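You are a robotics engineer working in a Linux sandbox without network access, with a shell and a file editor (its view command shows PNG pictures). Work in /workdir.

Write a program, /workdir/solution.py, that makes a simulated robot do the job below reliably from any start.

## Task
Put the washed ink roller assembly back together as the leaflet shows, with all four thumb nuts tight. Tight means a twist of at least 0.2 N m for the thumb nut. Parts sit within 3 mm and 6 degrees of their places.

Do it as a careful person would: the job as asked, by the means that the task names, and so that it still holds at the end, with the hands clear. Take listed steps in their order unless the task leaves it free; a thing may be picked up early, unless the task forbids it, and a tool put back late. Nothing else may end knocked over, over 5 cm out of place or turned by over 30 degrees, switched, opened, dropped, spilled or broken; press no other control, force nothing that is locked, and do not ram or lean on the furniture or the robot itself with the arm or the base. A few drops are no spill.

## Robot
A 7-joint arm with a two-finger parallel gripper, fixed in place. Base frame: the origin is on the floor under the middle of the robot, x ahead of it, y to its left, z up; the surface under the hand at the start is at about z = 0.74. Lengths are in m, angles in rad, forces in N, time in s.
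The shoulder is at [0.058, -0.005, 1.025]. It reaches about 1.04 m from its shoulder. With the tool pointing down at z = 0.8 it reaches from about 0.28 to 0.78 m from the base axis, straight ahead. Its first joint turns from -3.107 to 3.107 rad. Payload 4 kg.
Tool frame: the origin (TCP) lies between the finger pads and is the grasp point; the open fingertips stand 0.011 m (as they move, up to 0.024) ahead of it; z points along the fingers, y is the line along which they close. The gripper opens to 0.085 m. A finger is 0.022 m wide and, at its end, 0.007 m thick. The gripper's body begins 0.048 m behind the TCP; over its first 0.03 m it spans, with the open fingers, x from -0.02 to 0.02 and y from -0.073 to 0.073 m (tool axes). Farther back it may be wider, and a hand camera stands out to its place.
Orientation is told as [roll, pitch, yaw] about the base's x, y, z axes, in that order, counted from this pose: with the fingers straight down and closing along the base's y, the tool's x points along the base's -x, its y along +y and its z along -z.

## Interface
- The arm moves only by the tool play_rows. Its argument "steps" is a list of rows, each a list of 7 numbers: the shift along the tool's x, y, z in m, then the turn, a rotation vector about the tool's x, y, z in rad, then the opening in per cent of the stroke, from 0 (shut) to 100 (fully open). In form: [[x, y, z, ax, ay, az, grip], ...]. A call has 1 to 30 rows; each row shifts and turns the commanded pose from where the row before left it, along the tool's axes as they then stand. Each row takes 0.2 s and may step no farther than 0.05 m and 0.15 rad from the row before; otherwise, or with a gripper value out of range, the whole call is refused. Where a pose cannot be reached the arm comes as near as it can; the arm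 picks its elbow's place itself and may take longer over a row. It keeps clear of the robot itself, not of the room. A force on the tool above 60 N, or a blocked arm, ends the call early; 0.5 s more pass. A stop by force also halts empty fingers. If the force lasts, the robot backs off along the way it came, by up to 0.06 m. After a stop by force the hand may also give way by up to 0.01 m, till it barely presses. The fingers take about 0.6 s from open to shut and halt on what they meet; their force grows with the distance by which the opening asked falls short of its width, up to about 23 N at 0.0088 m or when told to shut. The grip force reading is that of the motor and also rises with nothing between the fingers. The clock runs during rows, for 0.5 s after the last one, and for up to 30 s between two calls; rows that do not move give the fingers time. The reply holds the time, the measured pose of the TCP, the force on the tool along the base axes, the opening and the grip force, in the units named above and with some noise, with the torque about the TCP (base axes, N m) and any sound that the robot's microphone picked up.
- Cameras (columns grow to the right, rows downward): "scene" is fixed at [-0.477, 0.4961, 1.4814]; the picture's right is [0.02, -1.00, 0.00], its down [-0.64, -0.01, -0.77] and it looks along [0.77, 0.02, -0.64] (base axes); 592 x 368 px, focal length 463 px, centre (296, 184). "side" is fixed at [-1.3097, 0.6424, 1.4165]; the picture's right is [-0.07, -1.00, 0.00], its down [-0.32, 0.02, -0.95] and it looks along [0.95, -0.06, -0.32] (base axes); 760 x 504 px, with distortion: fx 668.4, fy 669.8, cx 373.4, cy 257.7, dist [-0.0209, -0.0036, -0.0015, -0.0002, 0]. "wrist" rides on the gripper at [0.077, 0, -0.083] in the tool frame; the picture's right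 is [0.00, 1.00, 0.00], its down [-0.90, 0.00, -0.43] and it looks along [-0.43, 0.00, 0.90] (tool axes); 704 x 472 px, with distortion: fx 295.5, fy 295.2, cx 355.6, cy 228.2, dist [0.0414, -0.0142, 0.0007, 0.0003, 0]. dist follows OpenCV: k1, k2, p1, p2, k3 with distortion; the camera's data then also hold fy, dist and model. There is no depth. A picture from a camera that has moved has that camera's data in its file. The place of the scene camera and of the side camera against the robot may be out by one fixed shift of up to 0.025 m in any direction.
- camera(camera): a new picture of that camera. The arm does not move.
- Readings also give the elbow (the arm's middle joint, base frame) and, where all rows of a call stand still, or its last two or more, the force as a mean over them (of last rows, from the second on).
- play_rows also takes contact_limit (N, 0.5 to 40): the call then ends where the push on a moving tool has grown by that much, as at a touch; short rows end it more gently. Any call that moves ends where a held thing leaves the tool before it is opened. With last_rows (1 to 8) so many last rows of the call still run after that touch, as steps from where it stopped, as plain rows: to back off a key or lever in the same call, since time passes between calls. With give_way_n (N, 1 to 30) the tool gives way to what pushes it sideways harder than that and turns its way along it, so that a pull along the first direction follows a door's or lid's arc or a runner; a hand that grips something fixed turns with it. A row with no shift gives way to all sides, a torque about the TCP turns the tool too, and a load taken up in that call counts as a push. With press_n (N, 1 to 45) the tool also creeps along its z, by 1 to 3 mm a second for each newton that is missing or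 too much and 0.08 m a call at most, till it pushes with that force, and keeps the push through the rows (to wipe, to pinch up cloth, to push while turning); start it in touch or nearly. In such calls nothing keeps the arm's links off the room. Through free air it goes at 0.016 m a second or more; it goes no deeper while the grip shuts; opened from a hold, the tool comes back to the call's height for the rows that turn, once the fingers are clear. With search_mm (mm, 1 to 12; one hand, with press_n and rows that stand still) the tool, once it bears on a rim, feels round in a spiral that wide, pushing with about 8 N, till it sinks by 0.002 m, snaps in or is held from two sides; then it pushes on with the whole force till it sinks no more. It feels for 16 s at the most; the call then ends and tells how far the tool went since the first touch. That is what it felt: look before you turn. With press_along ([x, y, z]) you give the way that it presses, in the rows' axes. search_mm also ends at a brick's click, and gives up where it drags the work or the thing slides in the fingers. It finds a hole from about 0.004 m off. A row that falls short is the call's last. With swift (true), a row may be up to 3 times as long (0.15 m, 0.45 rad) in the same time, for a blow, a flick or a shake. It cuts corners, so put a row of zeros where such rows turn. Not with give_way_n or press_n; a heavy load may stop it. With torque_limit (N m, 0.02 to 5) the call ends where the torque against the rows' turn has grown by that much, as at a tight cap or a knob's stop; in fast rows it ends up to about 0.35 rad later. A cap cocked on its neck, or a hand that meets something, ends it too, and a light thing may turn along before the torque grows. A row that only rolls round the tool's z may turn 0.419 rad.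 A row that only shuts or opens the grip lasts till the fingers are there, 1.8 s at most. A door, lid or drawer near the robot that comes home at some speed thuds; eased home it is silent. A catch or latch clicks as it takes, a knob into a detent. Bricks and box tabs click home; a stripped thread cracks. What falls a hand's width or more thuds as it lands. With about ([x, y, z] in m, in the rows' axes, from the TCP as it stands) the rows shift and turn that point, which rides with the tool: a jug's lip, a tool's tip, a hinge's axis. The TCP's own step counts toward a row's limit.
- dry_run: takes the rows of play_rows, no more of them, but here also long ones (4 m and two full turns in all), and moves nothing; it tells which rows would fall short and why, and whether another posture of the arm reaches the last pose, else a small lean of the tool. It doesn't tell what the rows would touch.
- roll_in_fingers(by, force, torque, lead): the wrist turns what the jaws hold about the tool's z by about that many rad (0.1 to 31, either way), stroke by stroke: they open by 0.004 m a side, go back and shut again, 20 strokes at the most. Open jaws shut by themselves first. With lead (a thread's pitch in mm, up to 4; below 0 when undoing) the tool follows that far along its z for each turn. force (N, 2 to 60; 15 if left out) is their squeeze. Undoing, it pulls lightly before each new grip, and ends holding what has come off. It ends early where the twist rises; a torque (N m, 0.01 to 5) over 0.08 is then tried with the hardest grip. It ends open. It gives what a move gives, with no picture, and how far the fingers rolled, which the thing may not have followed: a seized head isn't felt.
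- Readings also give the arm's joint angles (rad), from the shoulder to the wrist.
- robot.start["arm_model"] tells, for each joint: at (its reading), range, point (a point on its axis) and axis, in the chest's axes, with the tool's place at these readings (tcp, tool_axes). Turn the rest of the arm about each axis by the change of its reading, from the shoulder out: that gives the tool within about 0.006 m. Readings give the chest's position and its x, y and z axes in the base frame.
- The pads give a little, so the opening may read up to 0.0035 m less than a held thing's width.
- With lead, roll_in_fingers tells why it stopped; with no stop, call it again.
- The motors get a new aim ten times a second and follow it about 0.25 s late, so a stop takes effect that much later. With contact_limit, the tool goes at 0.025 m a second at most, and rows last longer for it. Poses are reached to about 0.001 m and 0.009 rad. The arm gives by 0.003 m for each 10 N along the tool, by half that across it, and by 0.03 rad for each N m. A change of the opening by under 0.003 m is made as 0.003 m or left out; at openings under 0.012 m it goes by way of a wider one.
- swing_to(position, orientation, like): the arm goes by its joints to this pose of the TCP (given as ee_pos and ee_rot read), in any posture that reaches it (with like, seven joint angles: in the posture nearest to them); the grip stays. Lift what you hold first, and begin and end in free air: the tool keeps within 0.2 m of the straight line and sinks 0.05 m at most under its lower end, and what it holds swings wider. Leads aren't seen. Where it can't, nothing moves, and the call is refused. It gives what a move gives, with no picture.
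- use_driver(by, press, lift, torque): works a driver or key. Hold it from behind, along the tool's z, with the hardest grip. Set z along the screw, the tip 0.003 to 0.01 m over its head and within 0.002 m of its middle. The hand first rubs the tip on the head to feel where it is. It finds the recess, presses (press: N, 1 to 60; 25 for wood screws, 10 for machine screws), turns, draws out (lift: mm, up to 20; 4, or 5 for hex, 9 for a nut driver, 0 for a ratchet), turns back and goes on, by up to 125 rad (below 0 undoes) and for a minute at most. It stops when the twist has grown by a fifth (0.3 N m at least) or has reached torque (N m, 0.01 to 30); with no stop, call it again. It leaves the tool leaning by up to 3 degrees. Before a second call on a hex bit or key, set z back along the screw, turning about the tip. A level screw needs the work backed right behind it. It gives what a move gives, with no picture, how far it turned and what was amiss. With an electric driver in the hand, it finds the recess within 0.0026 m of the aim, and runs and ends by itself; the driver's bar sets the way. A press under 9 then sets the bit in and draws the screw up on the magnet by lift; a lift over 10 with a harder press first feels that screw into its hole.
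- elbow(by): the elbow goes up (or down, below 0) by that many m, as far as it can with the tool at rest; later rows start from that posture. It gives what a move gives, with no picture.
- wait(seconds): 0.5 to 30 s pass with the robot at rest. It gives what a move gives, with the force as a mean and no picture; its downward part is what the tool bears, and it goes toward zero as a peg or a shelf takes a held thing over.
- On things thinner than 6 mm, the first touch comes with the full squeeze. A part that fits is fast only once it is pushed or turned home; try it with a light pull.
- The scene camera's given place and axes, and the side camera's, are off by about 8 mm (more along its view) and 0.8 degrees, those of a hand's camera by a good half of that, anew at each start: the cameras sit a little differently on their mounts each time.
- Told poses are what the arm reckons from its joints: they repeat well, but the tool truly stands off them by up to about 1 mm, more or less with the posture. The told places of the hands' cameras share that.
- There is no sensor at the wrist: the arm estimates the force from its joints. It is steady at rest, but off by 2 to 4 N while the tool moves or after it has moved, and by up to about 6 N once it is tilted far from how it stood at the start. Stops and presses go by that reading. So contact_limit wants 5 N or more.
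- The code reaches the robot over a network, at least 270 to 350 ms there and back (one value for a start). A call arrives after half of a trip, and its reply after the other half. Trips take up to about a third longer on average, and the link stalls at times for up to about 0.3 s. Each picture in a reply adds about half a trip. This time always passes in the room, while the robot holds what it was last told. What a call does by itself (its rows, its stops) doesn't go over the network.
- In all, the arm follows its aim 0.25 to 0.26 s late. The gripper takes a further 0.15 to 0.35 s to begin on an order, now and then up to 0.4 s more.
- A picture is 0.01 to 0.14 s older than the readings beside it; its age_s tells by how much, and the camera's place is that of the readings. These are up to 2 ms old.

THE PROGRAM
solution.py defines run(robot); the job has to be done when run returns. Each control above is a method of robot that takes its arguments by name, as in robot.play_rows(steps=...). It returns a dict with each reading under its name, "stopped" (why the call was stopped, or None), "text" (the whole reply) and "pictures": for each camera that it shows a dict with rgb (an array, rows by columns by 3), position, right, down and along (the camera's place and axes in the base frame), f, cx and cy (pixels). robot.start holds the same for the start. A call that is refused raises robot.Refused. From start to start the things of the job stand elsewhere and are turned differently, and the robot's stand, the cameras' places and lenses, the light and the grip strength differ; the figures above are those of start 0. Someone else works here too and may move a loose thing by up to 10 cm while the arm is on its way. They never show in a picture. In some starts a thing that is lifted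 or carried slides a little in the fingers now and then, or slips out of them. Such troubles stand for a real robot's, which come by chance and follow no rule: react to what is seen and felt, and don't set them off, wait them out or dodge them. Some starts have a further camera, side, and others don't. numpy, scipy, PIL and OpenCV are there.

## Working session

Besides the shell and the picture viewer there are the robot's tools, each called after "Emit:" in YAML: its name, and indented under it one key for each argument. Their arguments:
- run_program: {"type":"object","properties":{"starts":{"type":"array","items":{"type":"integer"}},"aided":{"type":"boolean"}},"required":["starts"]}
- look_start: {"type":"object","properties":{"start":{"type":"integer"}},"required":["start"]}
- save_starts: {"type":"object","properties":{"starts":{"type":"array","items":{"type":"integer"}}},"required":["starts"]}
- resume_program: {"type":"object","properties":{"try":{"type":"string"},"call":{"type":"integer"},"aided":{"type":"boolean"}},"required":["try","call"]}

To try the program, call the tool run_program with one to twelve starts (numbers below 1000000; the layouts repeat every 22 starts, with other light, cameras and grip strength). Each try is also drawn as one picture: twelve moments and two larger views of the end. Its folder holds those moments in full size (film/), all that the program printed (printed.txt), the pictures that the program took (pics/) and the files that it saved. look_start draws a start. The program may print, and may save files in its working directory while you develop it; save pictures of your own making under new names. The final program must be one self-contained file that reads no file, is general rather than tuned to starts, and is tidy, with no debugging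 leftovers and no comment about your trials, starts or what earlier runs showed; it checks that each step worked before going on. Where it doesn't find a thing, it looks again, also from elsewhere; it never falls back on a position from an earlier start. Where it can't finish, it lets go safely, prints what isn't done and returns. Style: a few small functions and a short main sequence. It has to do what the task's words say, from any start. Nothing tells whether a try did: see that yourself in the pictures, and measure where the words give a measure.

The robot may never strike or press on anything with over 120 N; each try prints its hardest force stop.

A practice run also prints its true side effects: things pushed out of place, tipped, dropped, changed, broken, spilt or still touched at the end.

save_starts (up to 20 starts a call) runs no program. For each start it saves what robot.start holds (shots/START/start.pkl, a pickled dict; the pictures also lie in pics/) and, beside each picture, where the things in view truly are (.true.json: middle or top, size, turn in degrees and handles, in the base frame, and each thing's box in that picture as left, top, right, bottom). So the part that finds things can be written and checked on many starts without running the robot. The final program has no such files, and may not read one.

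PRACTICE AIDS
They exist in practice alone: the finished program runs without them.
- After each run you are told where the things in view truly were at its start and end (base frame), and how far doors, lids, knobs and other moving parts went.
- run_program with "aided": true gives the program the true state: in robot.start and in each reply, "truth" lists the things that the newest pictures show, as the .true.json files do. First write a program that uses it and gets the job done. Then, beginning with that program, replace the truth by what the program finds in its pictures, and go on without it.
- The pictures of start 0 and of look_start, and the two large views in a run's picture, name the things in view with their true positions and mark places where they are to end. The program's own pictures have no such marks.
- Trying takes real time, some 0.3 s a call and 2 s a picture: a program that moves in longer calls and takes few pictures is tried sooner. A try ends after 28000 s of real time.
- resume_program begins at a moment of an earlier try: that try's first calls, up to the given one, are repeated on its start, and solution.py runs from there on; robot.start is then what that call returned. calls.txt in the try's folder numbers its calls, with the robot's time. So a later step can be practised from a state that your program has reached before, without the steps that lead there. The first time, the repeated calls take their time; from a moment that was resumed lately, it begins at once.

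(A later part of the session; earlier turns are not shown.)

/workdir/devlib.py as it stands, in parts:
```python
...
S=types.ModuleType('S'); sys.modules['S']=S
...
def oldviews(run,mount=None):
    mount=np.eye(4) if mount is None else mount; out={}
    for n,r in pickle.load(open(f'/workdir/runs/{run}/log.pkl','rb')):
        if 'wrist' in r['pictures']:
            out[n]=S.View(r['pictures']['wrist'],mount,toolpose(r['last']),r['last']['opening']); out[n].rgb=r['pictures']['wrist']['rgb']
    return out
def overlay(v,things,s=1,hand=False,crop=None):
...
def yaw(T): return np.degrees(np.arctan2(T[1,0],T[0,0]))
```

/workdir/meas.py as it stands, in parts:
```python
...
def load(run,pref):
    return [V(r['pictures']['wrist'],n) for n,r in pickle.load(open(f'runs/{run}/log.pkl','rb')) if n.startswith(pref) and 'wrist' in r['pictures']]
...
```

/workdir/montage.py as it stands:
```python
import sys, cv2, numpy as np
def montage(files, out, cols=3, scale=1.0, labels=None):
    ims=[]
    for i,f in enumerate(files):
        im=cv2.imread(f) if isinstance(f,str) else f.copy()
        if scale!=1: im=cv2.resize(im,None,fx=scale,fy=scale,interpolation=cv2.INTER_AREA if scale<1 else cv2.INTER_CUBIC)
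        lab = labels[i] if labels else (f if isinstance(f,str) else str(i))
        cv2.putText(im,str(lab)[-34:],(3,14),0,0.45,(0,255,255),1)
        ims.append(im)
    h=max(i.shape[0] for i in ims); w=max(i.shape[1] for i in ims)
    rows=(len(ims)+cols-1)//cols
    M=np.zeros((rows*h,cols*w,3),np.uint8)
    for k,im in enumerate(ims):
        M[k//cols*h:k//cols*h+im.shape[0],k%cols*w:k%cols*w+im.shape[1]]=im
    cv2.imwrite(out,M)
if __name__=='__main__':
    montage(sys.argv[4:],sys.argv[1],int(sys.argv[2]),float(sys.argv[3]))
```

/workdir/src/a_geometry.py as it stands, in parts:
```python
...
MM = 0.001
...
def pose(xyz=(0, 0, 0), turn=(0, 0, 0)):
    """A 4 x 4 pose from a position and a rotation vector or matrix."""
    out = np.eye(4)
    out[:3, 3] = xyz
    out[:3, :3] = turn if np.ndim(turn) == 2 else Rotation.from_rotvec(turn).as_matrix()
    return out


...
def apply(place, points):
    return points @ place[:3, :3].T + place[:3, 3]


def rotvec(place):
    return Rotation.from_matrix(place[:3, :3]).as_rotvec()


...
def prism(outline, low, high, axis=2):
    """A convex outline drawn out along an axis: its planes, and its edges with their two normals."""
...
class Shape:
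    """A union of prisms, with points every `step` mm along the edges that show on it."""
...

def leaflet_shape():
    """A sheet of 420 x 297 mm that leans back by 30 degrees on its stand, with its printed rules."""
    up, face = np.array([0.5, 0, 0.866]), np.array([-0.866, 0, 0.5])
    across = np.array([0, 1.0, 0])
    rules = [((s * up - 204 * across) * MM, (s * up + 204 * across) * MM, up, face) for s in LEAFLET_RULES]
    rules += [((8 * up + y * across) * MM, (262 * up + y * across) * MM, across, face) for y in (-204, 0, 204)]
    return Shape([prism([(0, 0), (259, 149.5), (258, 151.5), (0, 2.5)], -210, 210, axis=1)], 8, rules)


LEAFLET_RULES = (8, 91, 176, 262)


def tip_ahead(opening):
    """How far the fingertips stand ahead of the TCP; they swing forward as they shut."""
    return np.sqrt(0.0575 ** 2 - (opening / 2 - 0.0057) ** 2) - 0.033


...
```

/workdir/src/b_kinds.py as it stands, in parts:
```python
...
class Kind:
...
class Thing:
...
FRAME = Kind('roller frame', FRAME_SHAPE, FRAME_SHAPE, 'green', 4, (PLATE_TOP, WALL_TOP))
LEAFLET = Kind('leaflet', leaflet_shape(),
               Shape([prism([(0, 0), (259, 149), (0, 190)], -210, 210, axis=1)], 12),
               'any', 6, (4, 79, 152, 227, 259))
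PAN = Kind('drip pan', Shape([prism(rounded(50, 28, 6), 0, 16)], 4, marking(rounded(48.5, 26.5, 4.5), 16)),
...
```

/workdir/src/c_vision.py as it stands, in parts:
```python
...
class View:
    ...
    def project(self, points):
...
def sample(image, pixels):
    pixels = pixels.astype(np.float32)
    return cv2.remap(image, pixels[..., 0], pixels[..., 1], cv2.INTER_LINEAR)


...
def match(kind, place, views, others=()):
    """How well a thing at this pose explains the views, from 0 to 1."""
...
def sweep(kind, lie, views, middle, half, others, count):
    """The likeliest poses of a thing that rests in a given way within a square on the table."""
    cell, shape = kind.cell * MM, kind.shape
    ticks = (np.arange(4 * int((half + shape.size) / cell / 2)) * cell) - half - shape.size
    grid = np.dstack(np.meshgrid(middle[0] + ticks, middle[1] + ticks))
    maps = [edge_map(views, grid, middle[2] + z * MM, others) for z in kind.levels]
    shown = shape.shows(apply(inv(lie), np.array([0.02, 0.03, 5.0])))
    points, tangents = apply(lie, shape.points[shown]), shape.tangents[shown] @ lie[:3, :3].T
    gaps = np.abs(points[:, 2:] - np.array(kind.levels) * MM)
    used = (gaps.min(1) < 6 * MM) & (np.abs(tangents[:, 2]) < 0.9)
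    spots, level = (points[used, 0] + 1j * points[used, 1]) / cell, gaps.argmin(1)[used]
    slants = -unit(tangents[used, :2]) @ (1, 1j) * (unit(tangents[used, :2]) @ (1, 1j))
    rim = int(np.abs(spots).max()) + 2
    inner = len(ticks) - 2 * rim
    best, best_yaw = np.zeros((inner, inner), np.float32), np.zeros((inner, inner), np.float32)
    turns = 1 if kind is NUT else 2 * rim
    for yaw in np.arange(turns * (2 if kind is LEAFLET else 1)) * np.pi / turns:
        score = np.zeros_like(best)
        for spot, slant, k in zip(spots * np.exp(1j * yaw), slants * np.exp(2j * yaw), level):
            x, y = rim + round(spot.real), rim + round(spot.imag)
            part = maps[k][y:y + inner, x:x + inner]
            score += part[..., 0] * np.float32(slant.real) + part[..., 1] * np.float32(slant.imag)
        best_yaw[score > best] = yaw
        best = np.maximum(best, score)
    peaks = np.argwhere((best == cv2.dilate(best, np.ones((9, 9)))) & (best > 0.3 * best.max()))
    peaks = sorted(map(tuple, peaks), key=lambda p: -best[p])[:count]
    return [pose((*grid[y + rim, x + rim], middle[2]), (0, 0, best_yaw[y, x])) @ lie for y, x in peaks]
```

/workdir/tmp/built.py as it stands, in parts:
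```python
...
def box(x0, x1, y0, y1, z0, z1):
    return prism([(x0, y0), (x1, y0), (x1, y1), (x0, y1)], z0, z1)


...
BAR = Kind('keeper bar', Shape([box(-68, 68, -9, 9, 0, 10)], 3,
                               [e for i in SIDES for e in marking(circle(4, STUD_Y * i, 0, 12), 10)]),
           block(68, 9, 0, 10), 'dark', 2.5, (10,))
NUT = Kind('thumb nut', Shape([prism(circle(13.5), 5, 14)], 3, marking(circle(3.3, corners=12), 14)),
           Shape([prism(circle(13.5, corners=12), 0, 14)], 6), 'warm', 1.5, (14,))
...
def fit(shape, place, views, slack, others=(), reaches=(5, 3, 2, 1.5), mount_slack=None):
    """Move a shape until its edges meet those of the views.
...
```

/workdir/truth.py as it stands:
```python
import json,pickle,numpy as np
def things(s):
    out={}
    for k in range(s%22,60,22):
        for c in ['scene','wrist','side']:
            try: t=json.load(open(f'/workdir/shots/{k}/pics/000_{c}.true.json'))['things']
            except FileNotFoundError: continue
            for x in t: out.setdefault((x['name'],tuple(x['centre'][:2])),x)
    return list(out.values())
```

View /workdir/start0/pics/000_scene.png

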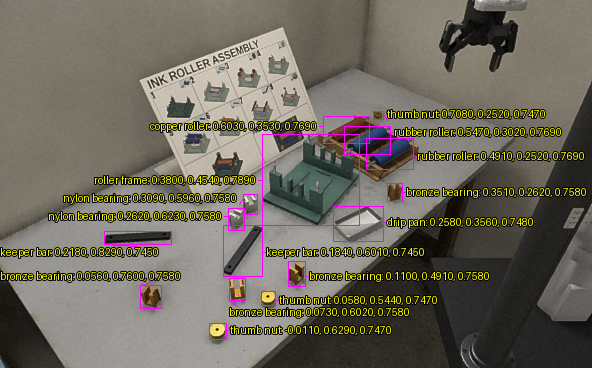

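```bash
cd /workdir && cat t1.py; python -c "
import truth
for t in truth.things(0): print(t)
"; ls runs/007_start2 runs/007_start2/pics; python - <<'E'
from devlib import *
V=oldviews('007_start13')
montage([v.rgb[::-1,::-1,::-1].copy() for k,v in V.items()],'tmp/a.png',3,0.75,list(V))
E
```

```text
from devlib import *
cal=pickle.load(open('tmp/fr2.2.pkl','rb'))[2]; mount=S.pose(cal[:3],cal[3:])
V=oldviews('005_start0',mount)
# rectified leaflet
import meas
L=S.pose((0.4697-0.0014*.7,0.5714-0.0014*.7,0.7405),(0,0,0.7878))
vs={n:S.View(r['pictures']['wrist'],mount,np.eye(4),0.085) for n,r in pickle.load(open('runs/003_start0/log.pkl','rb'))}
s,y=np.meshgrid(np.arange(310,-15,-.5),np.arange(220,-220,-.5),indexing='ij')
im=S.sample(vs['leaf4'].image,vs['leaf4'].project(S.apply(L,np.dstack([s*.5,y,s*.866])/1000)))[...,::-1].astype(np.uint8).copy()
for k in range(0,310,10): cv2.line(im,(430,int((310-k)*2)),(436+(k%50==0)*10,int((310-k)*2)),(0,0,255))
for k in range(-210,211,10): cv2.line(im,(int((220-k)*2),590),(int((220-k)*2),596+(k%50==0)*10),(0,0,255))
montage([overlay(V['br1_hover'],[],hand=True),overlay(V['pan_hover'],[],hand=True),overlay(V['bar_grip'],[],hand=True),im],'tmp/a.png',2)
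{'name': 'roller frame', 'centre': [0.38, 0.454, 0.789], 'size': [0.2, 0.15, 0.099], 'yaw': -33.0, 'tilt': 0, 'foot_top_z': [0.74, 0.839], 'box': [262, 134, 359, 225]}
{'name': 'drip pan', 'centre': [0.258, 0.356, 0.748], 'size': [0.1, 0.056, 0.016], 'yaw': -57.0, 'tilt': 0, 'foot_top_z': [0.74, 0.756], 'box': [333, 206, 383, 241]}
{'name': 'bronze bearing', 'centre': [0.351, 0.262, 0.758], 'size': [0.019, 0.026, 0.036], 'yaw': 16.0, 'tilt': 0, 'foot_top_z': [0.74, 0.776], 'box': [387, 183, 402, 201]}
{'name': 'bronze bearing', 'centre': [0.073, 0.602, 0.758], 'size': [0.019, 0.026, 0.036], 'yaw': 10.0, 'tilt': 0, 'foot_top_z': [0.74, 0.776], 'box': [229, 278, 245, 300]}
{'name': 'nylon bearing', 'centre': [0.262, 0.623, 0.758], 'size': [0.019, 0.026, 0.036], 'yaw': 57.0, 'tilt': 0, 'foot_top_z': [0.74, 0.776], 'box': [228, 208, 244, 230]}
{'name': 'nylon bearing', 'centre': [0.309, 0.596, 0.758], 'size': [0.019, 0.026, 0.036], 'yaw': -155.0, 'tilt': 0, 'foot_top_z': [0.74, 0.776], 'box': [243, 194, 257, 214]}
{'name': 'bronze bearing', 'centre': [0.056, 0.76, 0.758], 'size': [0.019, 0.026, 0.036], 'yaw': -19.0, 'tilt': 0, 'foot_top_z': [0.74, 0.776], 'box': [140, 285, 161, 308]}
{'name': 'bronze bearing', 'centre': [0.11, 0.491, 0.758], 'size': [0.019, 0.026, 0.036], 'yaw': 49.0, 'tilt': 0, 'foot_top_z': [0.74, 0.776], 'box': [288, 261, 305, 286]}
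{'name': 'rubber roller', 'centre': [0.547, 0.302, 0.769], 'size': [0.176, 0.036, 0.036], 'yaw': -48.0, 'tilt': 9, 'foot_top_z': [0.748, 0.789], 'box': [344, 126, 390, 154]}
{'name': 'copper roller', 'centre': [0.603, 0.353, 0.769], 'size': [0.176, 0.03, 0.03], 'yaw': -48.0, 'tilt': 9, 'foot_top_z': [0.752, 0.786], 'box': [323, 116, 369, 143]}
{'name': 'rubber roller', 'centre': [0.491, 0.252, 0.769], 'size': [0.176, 0.036, 0.036], 'yaw': -48.0, 'tilt': 9, 'foot_top_z': [0.748, 0.789], 'box': [366, 138, 413, 169]}
{'name': 'keeper bar', 'centre': [0.218, 0.829, 0.745], 'size': [0.018, 0.136, 0.01], 'yaw': -175.0, 'tilt': 0, 'foot_top_z': [0.74, 0.75], 'box': [104, 231, 171, 244]}
{'name': 'keeper bar', 'centre': [0.184, 0.601, 0.745], 'size': [0.018, 0.136, 0.01], 'yaw': 66.0, 'tilt': 0, 'foot_top_z': [0.74, 0.75], 'box': [223, 225, 262, 276]}
{'name': 'thumb nut', 'centre': [0.058, 0.544, 0.747], 'size': [0.026, 0.026, 0.014], 'yaw': -116.0, 'tilt': 0, 'foot_top_z': [0.74, 0.754], 'box': [261, 291, 275, 305]}
{'name': 'thumb nut', 'centre': [-0.011, 0.629, 0.747], 'size': [0.026, 0.026, 0.014], 'yaw': -30.0, 'tilt': 0, 'foot_top_z': [0.74, 0.754], 'box': [209, 323, 226, 339]}
{'name': 'thumb nut', 'centre': [0.708, 0.252, 0.747], 'size': [0.026, 0.026, 0.014], 'yaw': 72.0, 'tilt': 0, 'foot_top_z': [0.74, 0.754], 'box': [373, 111, 383, 119]}
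runs/007_start2:
calls.txt
film
film.png
log.pkl
pics
printed.txt
solution.py

runs/007_start2/pics:
000_scene.json
000_scene.png
000_side.json
000_side.png
000_wrist.json
000_wrist.png
002_wrist.json
002_wrist.png
005_wrist.json
005_wrist.png
007_wrist.json
007_wrist.png
009_wrist.json
009_wrist.png
012_wrist.json
012_wrist.png
015_wrist.json
015_wrist.png
019_wrist.json
019_wrist.png
021_wrist.json
021_wrist.png
024_wrist.json
024_wrist.png
026_wrist.json
026_wrist.png
029_wrist.json
029_wrist.png
```

View /workdir/tmp/a.png

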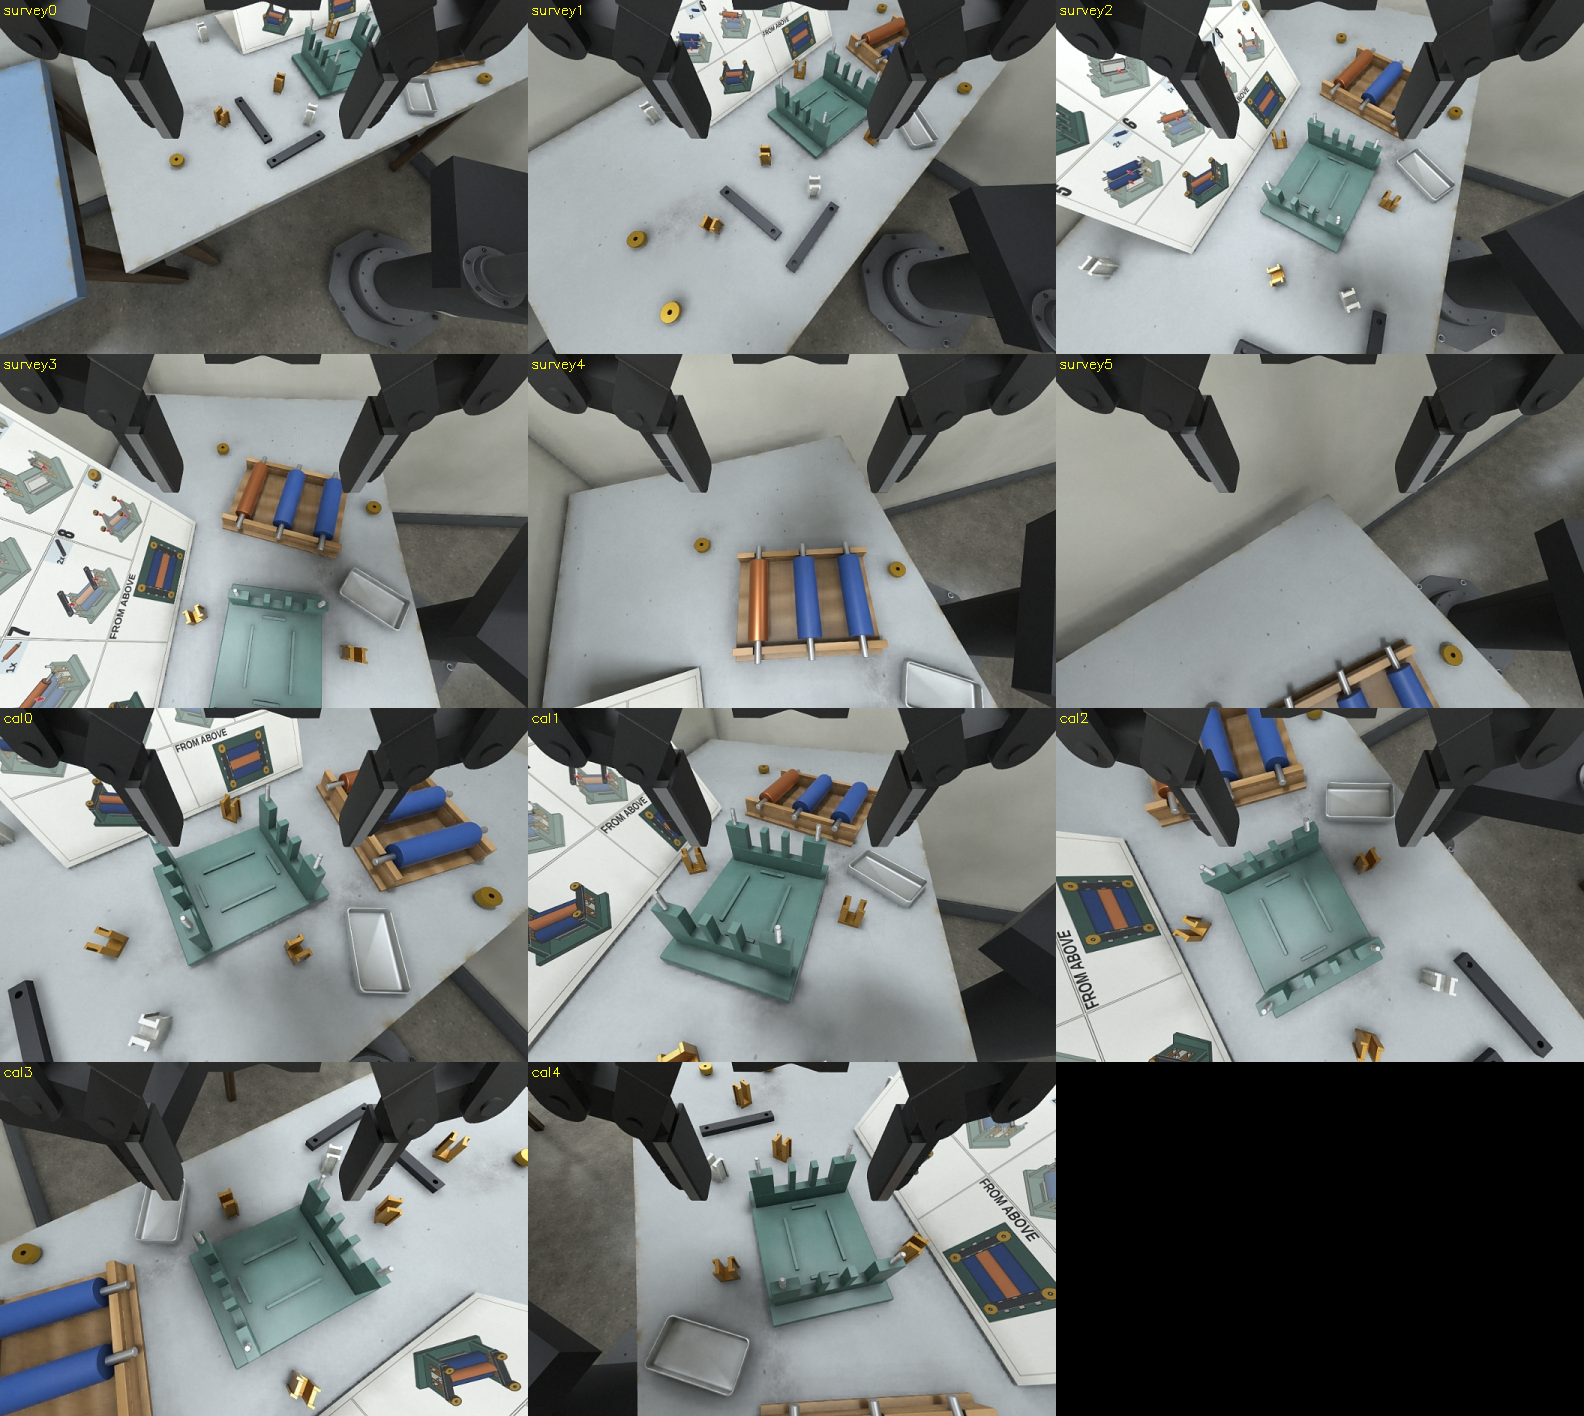

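```bash
cd /workdir && python - <<'E'
import re
p='src/a_geometry.py'; s=open(p).read()
old=s[s.index('def leaflet_shape'):s.index('def tip_ahead')]
new='''def leaflet_shape():
    """A sheet that leans back by 30 degrees on its stand, with its printed rules and its dark panel."""
    up, across, face = np.array([0.5, 0, 0.866]), np.array([0, 1.0, 0]), np.array([-0.866, 0, 0.5])
    level = [(s, -202, 202) for s in (11.5, 100, 188, 276)] + [(s, -147, -55) for s in (14, 83)]
    rising = [(y, 11.5, 276) for y in (-202, 0, 202)] + [(y, 14, 83) for y in (-147, -55)]
    rules = [((s * up + a * across) * MM, (s * up + b * across) * MM, up, face) for s, a, b in level]
    rules += [((a * up + y * across) * MM, (b * up + y * across) * MM, across, face) for y, a, b in rising]
    return Shape([prism([(2.6, 1.5), (261.5, 151), (260.5, 153), (1.6, 3.5)], -210, 210, axis=1)], 8, rules)


'''
s=s.replace(old,new); open(p,'w').write(s)
p='src/b_kinds.py'; s=open(p).read()
s=s.replace("(4, 79, 152, 227, 259)","(6, 87, 163, 239, 261)"); open(p,'w').write(s)
E
cat > t2.py <<'E'
from devlib import *
for s in (2,6,13,20):
    V=oldviews(f'007_start{s}'); sv=[v for k,v in V.items() if k.startswith('survey')]; cv=[v for k,v in V.items() if k.startswith('cal')]
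    tf=[t for t in truth.things(s) if t['name']=='roller frame'][0]
    az=np.mean([np.arctan2(v.tool[1,3],v.tool[0,3]-.06) for v in sv])
    mid=np.array([.06+.56*np.cos(az),.56*np.sin(az),.74])
    t=time.time()
    c=S.sweep(S.FRAME,S.pose(),sv,mid,0.3,[],3); print(s,'truth',tf['centre'],tf['yaw'],'sweep t %.2f'%(time.time()-t))
    for P in c:
        t=time.time()
        Q=S.fit(S.FRAME.shape,P,sv,[.005,.005,.002,.003,.003,.05],reaches=(6,4,3,2))
        print('  ',P[:3,3].round(3),round(yaw(P)),'->',Q[:3,3].round(4),round(yaw(Q),1),'match %.2f'%S.match(S.FRAME,Q,sv),'t %.2f'%(time.time()-t))
    t=time.time()
    c=S.sweep(S.LEAFLET,S.pose(),sv,mid,0.4,[],3); print('  leaflet sweep t %.2f'%(time.time()-t))
    for P in c:
        t=time.time()
        Q=S.fit(S.LEAFLET.shape,P,sv,[.005,.005,.002,.003,.003,.05],reaches=(10,6,4,3,2))
        print('  ',P[:3,3].round(3),round(yaw(P)),'->',Q[:3,3].round(4),round(yaw(Q),1),'match %.2f'%S.match(S.LEAFLET,Q,sv),'t %.2f'%(time.time()-t))
E
python t2.py
```

```text
2 truth [0.42, 0.506, 0.789] -137.0 sweep t 1.34
   [0.421 0.507 0.74 ] 42 -> [0.4236 0.5063 0.7341] 42.8 match 0.54 t 0.15
   [0.573 0.279 0.74 ] 149 -> [0.572  0.2786 0.7423] 149.1 match 0.00 t 0.15
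   [0.337 0.343 0.74 ] 73 -> [0.3367 0.3441 0.7405] 73.3 match 0.00 t 0.14
  leaflet sweep t 2.97
   [0.505 0.594 0.74 ] 46 -> [0.5067 0.6011 0.7359] 45.3 match 0.49 t 0.05
   [-0.149  0.87   0.74 ] -46 -> [-0.1513  0.8653  0.7398] -45.9 match 0.23 t 0.02
   [-0.005  0.576  0.74 ] -134 -> [-0.0057  0.5735  0.7411] -133.8 match 0.19 t 0.04
6 truth [0.598, 0.019, 0.789] -170.0 sweep t 1.32
   [0.6   0.017 0.74 ] 8 -> [0.6033 0.0152 0.7334] 8.9 match 0.39 t 0.14
   [0.42  0.041 0.74 ] 135 -> [0.4195 0.0404 0.7381] 134.9 match 0.00 t 0.15
   [ 0.612 -0.039  0.74 ] 11 -> [ 0.6134 -0.0383  0.7383] 11.2 match 0.00 t 0.15
  leaflet sweep t 2.97
   [0.729 0.006 0.74 ] 0 -> [0.7326 0.0033 0.7349] -1.3 match 0.50 t 0.05
   [ 0.357 -0.342  0.74 ] 88 -> [ 0.3583 -0.3391  0.7428] 88.3 match 0.35 t 0.04
   [0.351 0.288 0.74 ] 0 -> [0.3531 0.2893 0.7325] -0.2 match 0.32 t 0.03
13 truth [0.354, 0.472, 0.789] -50.0 sweep t 1.33
   [0.353 0.474 0.74 ] 129 -> [0.3554 0.4721 0.7401] 130.2 match 0.58 t 0.14
   [0.569 0.278 0.74 ] 121 -> [0.5691 0.2769 0.739 ] 120.5 match 0.00 t 0.15
   [0.301 0.294 0.74 ] 14 -> [0.3005 0.294  0.7393] 13.9 match 0.00 t 0.14
  leaflet sweep t 2.89
   [0.478 0.571 0.74 ] -136 -> [0.471  0.5685 0.7486] -134.9 match 0.37 t 0.04
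   [0.328 0.715 0.74 ] -132 -> [0.3315 0.7161 0.7369] -132.6 match 0.28 t 0.02
   [-0.14   0.883  0.74 ] -46 -> [-0.1423  0.8803  0.7397] -45.9 match 0.18 t 0.01
20 truth [0.434, 0.571, 0.789] 133.0 sweep t 1.27
   [0.423 0.576 0.74 ] 132 -> [0.4224 0.5728 0.7433] 132.9 match 0.42 t 0.13
   [0.355 0.4   0.74 ] 65 -> [0.3543 0.3991 0.7391] 65.0 match 0.00 t 0.12
   [0.579 0.36  0.74 ] 138 -> [0.5785 0.3592 0.7384] 136.9 match 0.00 t 0.14
  leaflet sweep t 2.86
   [0.552 0.614 0.74 ] -132 -> [0.5594 0.6152 0.7389] -133.7 match 0.32 t 0.03
   [0.606 0.566 0.74 ] -132 -> [0.6058 0.5676 0.7428] -132.1 match 0.20 t 0.03
   [0.246 0.374 0.74 ] 46 -> [0.2469 0.3753 0.7395] 45.6 match 0.16 t 0.06
```

```bash
cd /workdir && python - <<'E'
p='src/c_vision.py'; s=open(p).read()
s=s.replace('''    turns = 1 if kind is NUT else 2 * rim
    for yaw in np.arange(turns * (2 if kind is LEAFLET else 1)) * np.pi / turns:
''','''    facing = np.arctan2(middle[1], middle[0])
    for yaw in facing + np.arange(-0.5, 0.5, 0.5 / rim) * np.pi if kind is not NUT else [0]:
''')
open(p,'w').write(s)
E
cat > t2.py <<'E'
from devlib import *
MM=.001
out={}
for s in (2,6,13,20):
    V=oldviews(f'007_start{s}'); sv=[v for k,v in V.items() if k.startswith('survey')]; cv=[v for k,v in V.items() if k.startswith('cal')]
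    tf=[t for t in truth.things(s) if t['name']=='roller frame'][0]
    az=np.mean([np.arctan2(v.tool[1,3],v.tool[0,3]-.06) for v in sv])
    mid=np.array([.06+.56*np.cos(az),.56*np.sin(az),.74])
    P=S.sweep(S.FRAME,S.pose(),sv,mid,0.3,[],3)[0]
    t=time.time()
    ms=[.004]*3+[.012]*3
    Q=S.fit(S.FRAME.shape,P,sv+cv,[.005,.005,.003,.003,.003,.05],reaches=(12,10,8,6,4,3,2,1.5,1.5),mount_slack=ms)
    m=sv[0].mount
    print(s,tf['centre'],tf['yaw'],'->',Q[:3,3].round(4),round(yaw(Q),1),Q[:2,2].round(4),'match %.2f'%S.match(S.FRAME,Q,sv+cv),'t %.2f'%(time.time()-t),(m[:3,3]*1000).round(1),(S.rotvec(m)*1000).round(1))
    print('   per view',[round(S.match(S.FRAME,Q,[v]),2) for v in sv+cv])
    F=S.Thing(S.FRAME,Q)
    t=time.time()
    c=S.sweep(S.LEAFLET,S.pose(),sv+cv,Q[:3,3],0.3,[F],4); print('  leaflet sweep t %.2f'%(time.time()-t))
    R=[]
    for P in c:
        t=time.time()
        L=S.fit(S.LEAFLET.shape,P,sv+cv,[.005,.005,0,0,0,.05],[F],reaches=(10,6,4,3,2))
        R.append((S.match(S.LEAFLET,L,sv+cv,[F]),L))
        print('  ',P[:3,3].round(3),round(yaw(P)),'->',L[:3,3].round(4),round(yaw(L),1),'match %.2f'%R[-1][0],'t %.2f'%(time.time()-t))
    L=max(R,key=lambda x:x[0])[1]
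    out[s]=(m,Q,L)
    if s in(13,20): montage([overlay(v,[F,S.Thing(S.LEAFLET,L)]) for v in (sv[2],sv[3],cv[0],cv[3])],f'tmp/a{s}.png',2)
pickle.dump(out,open('tmp/cal7.pkl','wb'))
E
python t2.py
```

```text
2 [0.42, 0.506, 0.789] -137.0 -> [0.4186 0.5063 0.7397] 43.1 [ 0.0007 -0.0004] match 0.63 t 0.66 [-3.7 -1.1 -6.1] [ 1.3  3.7 -1.5]
   per view [0.0, np.float64(0.63), np.float64(0.62), np.float64(0.61), 0.0, 0.0, np.float64(0.66), np.float64(0.67), np.float64(0.62), np.float64(0.58), np.float64(0.64)]
  leaflet sweep t 1.70
   [0.501 0.6   0.74 ] 44 -> [0.501  0.6019 0.7397] 45.0 match 0.59 t 0.10
   [0.345 0.216 0.74 ] 44 -> [0.3435 0.2147 0.7397] 44.8 match 0.26 t 0.15
   [0.219 0.342 0.74 ] 44 -> [0.2178 0.3395 0.7397] 45.1 match 0.27 t 0.12
   [0.423 0.138 0.74 ] 44 -> [0.4138 0.1443 0.7397] 44.7 match 0.27 t 0.12
6 [0.598, 0.019, 0.789] -170.0 -> [0.5987 0.0187 0.7393] 10.0 [-0.0016 -0.0021] match 0.63 t 0.74 [-2.1 -1.7 -7.9] [ 2.1 -4.1 -1.9]
   per view [np.float64(0.6), np.float64(0.62), np.float64(0.64), np.float64(0.56), np.float64(0.56), np.float64(0.55), np.float64(0.64), np.float64(0.63), np.float64(0.63), np.float64(0.68), np.float64(0.67)]
  leaflet sweep t 1.60
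   [0.729 0.005 0.739] 0 -> [0.7284 0.0071 0.7393] 0.1 match 0.69 t 0.11
   [ 0.375 -0.343  0.739] 88 -> [ 0.3754 -0.341   0.7393] 88.3 match 0.25 t 0.07
   [ 0.297 -0.337  0.739] 88 -> [ 0.29   -0.3382  0.7393] 88.6 match 0.29 t 0.07
   [ 0.723 -0.193  0.739] -2 -> [ 0.7232 -0.1981  0.7393] -1.9 match 0.21 t 0.11
13 [0.354, 0.472, 0.789] -50.0 -> [0.3526 0.4714 0.7422] 130.4 [-0.     -0.0003] match 0.66 t 0.71 [ 0.8 -0.2 -3.2] [ 3.2 -5.9 -1.3]
   per view [np.float64(0.64), np.float64(0.66), np.float64(0.64), np.float64(0.62), 0.0, 0.0, np.float64(0.67), np.float64(0.65), np.float64(0.64), np.float64(0.63), np.float64(0.68)]
  leaflet sweep t 1.81
   [0.465 0.566 0.742] 45 -> [0.4674 0.5669 0.7422] 45.5 match 0.62 t 0.11
   [-0.027  0.512  0.742] 47 -> [-0.0285  0.5115  0.7422] 46.3 match 0.18 t 0.08
   [0.039 0.452 0.742] 47 -> [0.031  0.4566 0.7422] 45.3 match 0.23 t 0.09
   [0.183 0.308 0.742] 45 -> [0.1808 0.3072 0.7422] 44.9 match 0.28 t 0.11
20 [0.434, 0.571, 0.789] 133.0 -> [0.4306 0.5702 0.739 ] 132.6 [0.001  0.0024] match 0.47 t 0.65 [-3.9  3.1  8.4] [-4.   9.4  4.4]
   per view [np.float64(0.6), np.float64(0.56), np.float64(0.59), np.float64(0.57), 0.0, 0.0, np.float64(0.54), np.float64(0.51), np.float64(0.36), np.float64(0.18), np.float64(0.3)]
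  leaflet sweep t 1.73
   [0.555 0.604 0.739] 47 -> [0.5595 0.6043 0.739 ] 46.7 match 0.53 t 0.11
   [0.057 0.568 0.739] 47 -> [0.055  0.5673 0.739 ] 46.4 match 0.13 t 0.08
   [0.105 0.52  0.739] 47 -> [0.102  0.5216 0.739 ] 46.6 match 0.13 t 0.09
   [0.255 0.37  0.739] 45 -> [0.2579 0.3686 0.739 ] 45.3 match 0.21 t 0.10
```

```bash
cd /workdir && python - <<'E'
import truth,json
for s in range(40):
    t=json.load(open(f'/workdir/shots/{s}/pics/000_scene.true.json'))['things']
    f=[x for x in t if x['name']=='roller frame'][0]
    print(s,f['centre'],f['yaw'],f['foot_top_z'],end=' | ')
    if s%2: print()
E
sed -i 's/^    Q=S.fit(S.FRAME.shape,P,sv+cv.*/    Q=P\n    for k in (0,1,2,3,4,5): Q=S.fit(S.FRAME.shape,Q,sv+cv[:k],[.005,.005,.003,.002,.002,.05],reaches=(12,8,5,3,2),mount_slack=ms)/' t2.py; sed -i 's/round(S.match(S.FRAME,Q,\[v\]),2)/float(round(S.match(S.FRAME,Q,[v]),2))/' t2.py; python t2.py | grep -v "^   \["
```

```text
0 [0.38, 0.454, 0.789] -33.0 [0.74, 0.839] | 1 [0.325, 0.434, 0.789] -43.0 [0.74, 0.839] | 
2 [0.42, 0.506, 0.789] -137.0 [0.74, 0.839] | 3 [0.582, 0.198, 0.789] 150.0 [0.74, 0.839] | 
4 [0.439, 0.352, 0.789] -136.0 [0.74, 0.839] | 5 [0.373, 0.384, 0.789] -48.0 [0.74, 0.839] | 
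6 [0.598, 0.019, 0.789] -170.0 [0.74, 0.839] | 7 [0.449, 0.452, 0.789] -44.0 [0.74, 0.839] | 
8 [0.42, 0.36, 0.789] -48.0 [0.74, 0.839] | 9 [0.558, 0.121, 0.789] -83.0 [0.74, 0.839] | 
10 [0.547, 0.063, 0.789] 174.0 [0.74, 0.839] | 11 [0.458, 0.555, 0.789] -53.0 [0.74, 0.839] | 
12 [0.397, 0.475, 0.789] -43.0 [0.74, 0.839] | 13 [0.354, 0.472, 0.789] -50.0 [0.74, 0.839] | 
14 [0.589, 0.232, 0.789] -46.0 [0.74, 0.839] | 15 [0.545, 0.404, 0.789] -48.0 [0.74, 0.839] | 
16 [0.419, 0.42, 0.789] -45.0 [0.74, 0.839] | 17 [0.414, 0.389, 0.789] -31.0 [0.74, 0.839] | 
18 [0.468, 0.355, 0.789] -45.0 [0.74, 0.839] | 19 [0.391, 0.459, 0.789] 64.0 [0.74, 0.839] | 
20 [0.434, 0.571, 0.789] 133.0 [0.74, 0.839] | 21 [0.463, 0.394, 0.789] -38.0 [0.74, 0.839] | 
22 [0.38, 0.454, 0.789] -33.0 [0.74, 0.839] | 23 [0.325, 0.434, 0.789] -43.0 [0.74, 0.839] | 
24 [0.42, 0.506, 0.789] -137.0 [0.74, 0.839] | 25 [0.582, 0.198, 0.789] 150.0 [0.74, 0.839] | 
26 [0.439, 0.352, 0.789] -136.0 [0.74, 0.839] | 27 [0.373, 0.384, 0.789] -48.0 [0.74, 0.839] | 
28 [0.598, 0.019, 0.789] -170.0 [0.74, 0.839] | 29 [0.449, 0.452, 0.789] -44.0 [0.74, 0.839] | 
30 [0.42, 0.36, 0.789] -48.0 [0.74, 0.839] | 31 [0.558, 0.121, 0.789] -83.0 [0.74, 0.839] | 
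32 [0.547, 0.063, 0.789] 174.0 [0.74, 0.839] | 33 [0.458, 0.555, 0.789] -53.0 [0.74, 0.839] | 
34 [0.397, 0.475, 0.789] -43.0 [0.74, 0.839] | 35 [0.354, 0.472, 0.789] -50.0 [0.74, 0.839] | 
36 [0.589, 0.232, 0.789] -46.0 [0.74, 0.839] | 37 [0.545, 0.404, 0.789] -48.0 [0.74, 0.839] | 
38 [0.419, 0.42, 0.789] -45.0 [0.74, 0.839] | 39 [0.414, 0.389, 0.789] -31.0 [0.74, 0.839] | 
2 [0.42, 0.506, 0.789] -137.0 -> [0.4186 0.5063 0.7397] 43.1 [ 0.0006 -0.0004] match 0.63 t 1.37 [-3.7 -1.2 -6.1] [ 1.2  3.7 -1.4]
   per view [0.0, 0.63, 0.62, 0.61, 0.0, 0.0, 0.66, 0.67, 0.62, 0.58, 0.64]
  leaflet sweep t 1.68
6 [0.598, 0.019, 0.789] -170.0 -> [0.5987 0.0187 0.7393] 10.0 [-0.002  -0.0018] match 0.64 t 1.73 [-2.1 -1.7 -7.9] [ 2.  -4.1 -1.7]
   per view [0.61, 0.62, 0.65, 0.56, 0.56, 0.56, 0.64, 0.63, 0.62, 0.68, 0.67]
  leaflet sweep t 1.49
13 [0.354, 0.472, 0.789] -50.0 -> [0.3526 0.4714 0.7421] 130.4 [ 0.     -0.0004] match 0.66 t 1.39 [ 0.8 -0.2 -3.1] [ 3.2 -5.8 -1.3]
   per view [0.64, 0.66, 0.64, 0.62, 0.0, 0.0, 0.67, 0.65, 0.64, 0.63, 0.68]
  leaflet sweep t 1.55
20 [0.434, 0.571, 0.789] 133.0 -> [0.4322 0.5693 0.741 ] 132.6 [0.0003 0.0013] match 0.58 t 1.53 [-4.5  5.7  7. ] [-3.3  9.4  6.2]
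   per view [0.61, 0.56, 0.59, 0.58, 0.0, 0.0, 0.6, 0.56, 0.58, 0.54, 0.6]
  leaflet sweep t 1.64
```

```bash
cd /workdir && cat > t3.py <<'E'
from devlib import *
MM=.001
cal=pickle.load(open('tmp/cal7.pkl','rb'))
for s in map(int,sys.argv[1:]):
    m,Q,L=cal[s]
    V=list(oldviews(f'007_start{s}',m).values())
    things=[S.Thing(S.FRAME,Q),S.Thing(S.LEAFLET,L)]
    T=truth.things(s)
    for kind,n in [(S.RUBBER,2),(S.COPPER,1),(S.PAN,1),(S.BAR,2),(S.BRONZE,4),(S.NYLON,2),(S.NUT,4)]:
        t=time.time()
        c=S.sweep(kind,kind.lies[0],V,Q[:3,3],0.6,things,n+10); t1=time.time()-t
        R=[]
        for k,P in enumerate(c):
            P=S.fit(kind.shape,P,V,[.003,.003,0,0,0,.1 if kind is not S.NUT else 0],things,reaches=(3,2,1.5))
            R.append((S.match(kind,P,V,things),k,P))
        R.sort(key=lambda x:-x[0])
        print(s,kind.name,'t %.1f %.1f'%(t1,time.time()-t-t1),end=': ')
        for sc,k,P in R[:n+2]:
            e=min([np.linalg.norm(np.array(x['centre'][:2])-P[:2,3]) for x in T if x['name']==kind.name])
            print('%.2f(#%d e%.0f)'%(sc,k,e*1000),end=' ')
        print()
        things+=[S.Thing(kind,P,sc) for sc,k,P in R[:n]]
    pickle.dump([(t.kind.name,t.pose) for t in things],open(f'tmp/things{s}.pkl','wb'))
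E
(python t3.py 2 6 > tmp/o1 &  python t3.py 13 20 > tmp/o2; wait; cat tmp/o1 tmp/o2)
```

```text
2 rubber roller t 1.6 0.3: 0.62(#0 e2) 0.00(#1 e2) 0.00(#2 e88) 0.00(#3 e71) 
2 copper roller t 1.2 0.3: 0.56(#0 e2) 0.36(#7 e100) 0.34(#3 e124) 
2 drip pan t 2.1 0.5: 0.58(#0 e1) 0.45(#8 e279) 0.43(#6 e274) 
2 keeper bar t 2.4 0.6: 0.81(#0 e2) 0.72(#1 e2) 0.30(#4 e891) 0.00(#2 e18) 
2 bronze bearing t 2.5 0.9: 0.62(#3 e2) 0.60(#5 e2) 0.59(#4 e2) 0.54(#2 e1) 0.35(#6 e12) 0.33(#8 e420) 
2 nylon bearing t 2.8 0.9: 0.53(#0 e2) 0.50(#1 e2) 0.00(#2 e77) 0.00(#3 e205) 
2 thumb nut t 1.4 0.4: 0.74(#1 e2) 0.72(#2 e2) 0.71(#0 e2) 0.64(#3 e312) 0.29(#9 e125) 0.18(#7 e277) 
6 rubber roller t 1.6 0.3: 0.59(#0 e2) 0.22(#8 e30) 0.00(#1 e1) 0.00(#2 e97) 
6 copper roller t 1.5 0.4: 0.54(#1 e2) 0.36(#7 e95) 0.32(#5 e120) 
6 drip pan t 2.6 0.5: 0.64(#0 e0) 0.34(#7 e283) 0.33(#10 e525) 
6 keeper bar t 2.4 0.5: 0.85(#1 e1) 0.81(#0 e1) 0.34(#6 e121) 0.31(#5 e118) 
6 bronze bearing t 2.7 1.1: 0.61(#2 e0) 0.61(#4 e0) 0.60(#5 e1) 0.58(#1 e1) 0.35(#12 e473) 0.28(#7 e313) 
6 nylon bearing t 3.0 0.9: 0.57(#0 e1) 0.52(#1 e1) 0.00(#2 e188) 0.00(#3 e91) 
6 thumb nut t 1.3 0.5: 0.75(#1 e2) 0.74(#0 e1) 0.71(#2 e3) 0.70(#3 e66) 0.27(#9 e240) 0.25(#8 e288) 
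13 rubber roller t 1.6 0.4: 0.64(#0 e2) 0.63(#1 e2) 0.33(#9 e39) 0.00(#2 e72) 
13 copper roller t 1.2 0.3: 0.57(#0 e2) 0.34(#4 e124) 0.33(#3 e102) 
13 drip pan t 2.1 0.3: 0.61(#0 e1) 0.37(#7 e626) 0.33(#8 e647) 
13 keeper bar t 2.3 0.5: 0.80(#0 e2) 0.78(#1 e1) 0.34(#7 e731) 0.00(#2 e570) 
13 bronze bearing t 2.7 1.0: 0.64(#3 e1) 0.63(#2 e1) 0.60(#1 e2) 0.55(#4 e2) 0.25(#7 e314) 0.23(#9 e172) 
13 nylon bearing t 2.8 1.0: 0.52(#4 e1) 0.52(#0 e1) 0.00(#1 e170) 0.00(#2 e110) 
13 thumb nut t 1.4 0.3: 0.74(#0 e1) 0.72(#3 e345) 0.68(#1 e2) 0.67(#2 e2) 0.00(#4 e289) 0.00(#5 e189) 
20 rubber roller t 1.6 0.5: 0.57(#1 e3) 0.55(#0 e3) 0.00(#2 e72) 0.00(#3 e84) 
20 copper roller t 1.6 0.6: 0.54(#0 e3) 0.32(#2 e124) 0.30(#4 e101) 
20 drip pan t 2.5 0.4: 0.54(#0 e4) 0.37(#2 e633) 0.24(#7 e290) 
20 keeper bar t 2.5 0.5: 0.70(#1 e1) 0.33(#6 e801) 0.24(#2 e198) 0.23(#3 e176) 
20 bronze bearing t 2.7 1.0: 0.52(#5 e2) 0.51(#2 e2) 0.49(#3 e2) 0.47(#4 e2) 0.24(#7 e422) 0.17(#8 e247) 
20 nylon bearing t 2.8 1.0: 0.52(#1 e3) 0.47(#0 e2) 0.00(#2 e187) 0.00(#3 e83) 
20 thumb nut t 1.3 0.6: 0.67(#0 e2) 0.65(#1 e2) 0.63(#2 e227) 0.60(#3 e3) 0.37(#6 e97) 0.33(#7 e151) 
```

```bash
cd /workdir && python - <<'E'
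from devlib import *
K={k.name:k for k in (S.FRAME,S.LEAFLET,S.RUBBER,S.COPPER,S.PAN,S.BAR,S.BRONZE,S.NYLON,S.NUT)}
cal=pickle.load(open('tmp/cal7.pkl','rb'))
s=20
print([ (t['centre'],t['yaw']) for t in truth.things(s) if t['name']=='keeper bar'])
V=oldviews(f'007_start{s}',cal[s][0])
th=[S.Thing(K[n],p) for n,p in pickle.load(open(f'tmp/things{s}.pkl','rb'))]
montage([overlay(V[k],th) for k in list(V)[:6]],'tmp/a.png',3,0.85)
E
```

```text
[([0.307, 0.776, 0.745], 172.0), ([0.116, 0.674, 0.745], -66.0)]
```

View /workdir/tmp/a.png

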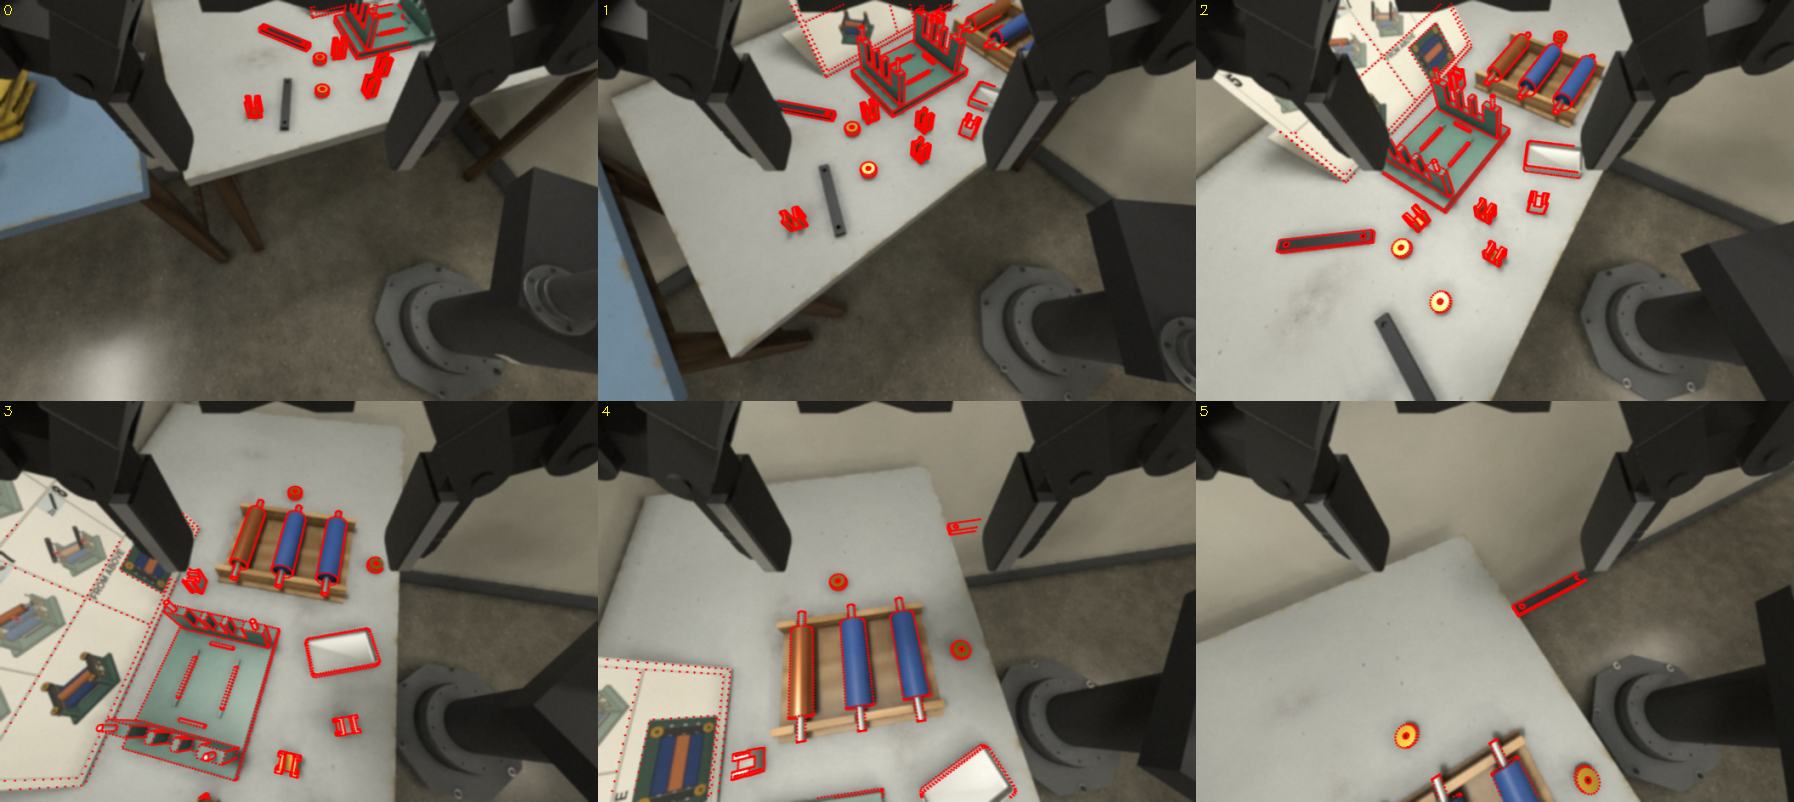

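```bash
cd /workdir && python - <<'E'
from devlib import *
K={k.name:k for k in (S.FRAME,S.LEAFLET,S.RUBBER,S.COPPER,S.PAN,S.BAR,S.BRONZE,S.NYLON,S.NUT)}
cal=pickle.load(open('tmp/cal7.pkl','rb'))
s=20
V=list(oldviews(f'007_start{s}',cal[s][0]).values())
th=[S.Thing(K[n],p) for n,p in pickle.load(open(f'tmp/things{s}.pkl','rb'))][:2]
for P in S.sweep(S.BAR,S.pose(),V,cal[s][1][:3,3],.6,th,4): print(P[:3,3].round(3),yaw(P))
P=S.fit(S.BAR.shape,S.pose((.115,.673,.741),(0,0,np.radians(24))),V,[.003,.003,0,0,0,.1])
print(P[:3,3],[S.match(S.BAR,P,[v]) for v in V])
for v in V: print(v.white,v.grain,S.sample(v.image,v.project(S.apply(P,np.array([[0,0,.01]])))[None])[0])
E
```

```text
[0.116 0.673 0.741] 24.86204055055544
[0.306 0.775 0.741] 83.82756055153764
[-0.082  0.69   0.741] 133.4827284590177
[-0.059  0.668  0.741] 136.5861751725747
[0.11461972 0.67348827 0.741     ] [0.0, 0.0, np.float64(0.6485337086934477), 0.0, 0.0, 0.0, 0.0, 0.0, np.float64(0.4506717838520828), np.float64(0.45087964217100324), np.float64(0.5981150162883722)]
[110.91907  120.123535 111.2653  ] 6.602906 [[69.64537 68.86667 68.05385]]
[162.53607 161.64761 152.58603] 6.228176 [[80.897446 80.82051  80.31399 ]]
[197.13023 196.2079  184.15819] 6.444108 [[71.7444  71.66271 70.36509]]
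[171.45609 171.34334 160.60573] 6.716567 [[0. 0. 0.]]
[169.69177 167.91805 156.98875] 6.2190685 [[0. 0. 0.]]
[172.4062  170.5832  159.45607] 5.257925 [[0. 0. 0.]]
[183.21268 182.76091 171.75343] 7.635596 [[0. 0. 0.]]
[178.3133  177.63182 166.3682 ] 6.7326913 [[0. 0. 0.]]
[182.36717 182.08437 171.27968] 7.597946 [[0. 0. 0.]]
[174.33311 173.68661 163.35767] 7.522463 [[62.78283 61.21499 56.13613]]
[176.44331 175.20383 164.1345 ] 7.1634293 [[80.908516 80.22228  76.428314]]
```

```bash
cd /workdir && df -h /workdir | tail -1; du -sh runs; cat > t4.py <<'E'
from devlib import *
K={k.name:k for k in (S.FRAME,S.LEAFLET,S.RUBBER,S.COPPER,S.PAN,S.BAR,S.BRONZE,S.NYLON,S.NUT)}
cal=pickle.load(open('tmp/cal7.pkl','rb'))
s=13
V=oldviews(f'007_start{s}',cal[s][0])
th=[S.Thing(K[n],p) for n,p in pickle.load(open(f'tmp/things{s}.pkl','rb'))]
R=[t for t in th if 'r roller' in t.kind.name]
P=R[0].pose.copy(); P[:3,3]=np.mean([t.pose[:3,3] for t in R],0)-(0,0,.029)
sh=S.Shape([S.box(-82,82,-112,112,0,8)]+[S.box(67*i,77*i,-112,112,8,29) for i in S.SIDES],4)
rack=S.Thing(S.Kind('rack',sh,sh,'warm',3,(8,29)),P)
montage([overlay(V[k],[rack]+R,3,crop=15) for k in ('survey4','survey3','cal0','cal3')],'tmp/a.png',2)
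E
python t4.py
```

```text
/dev/vda        252G  1.8G   80G   3% /
252M	runs
```

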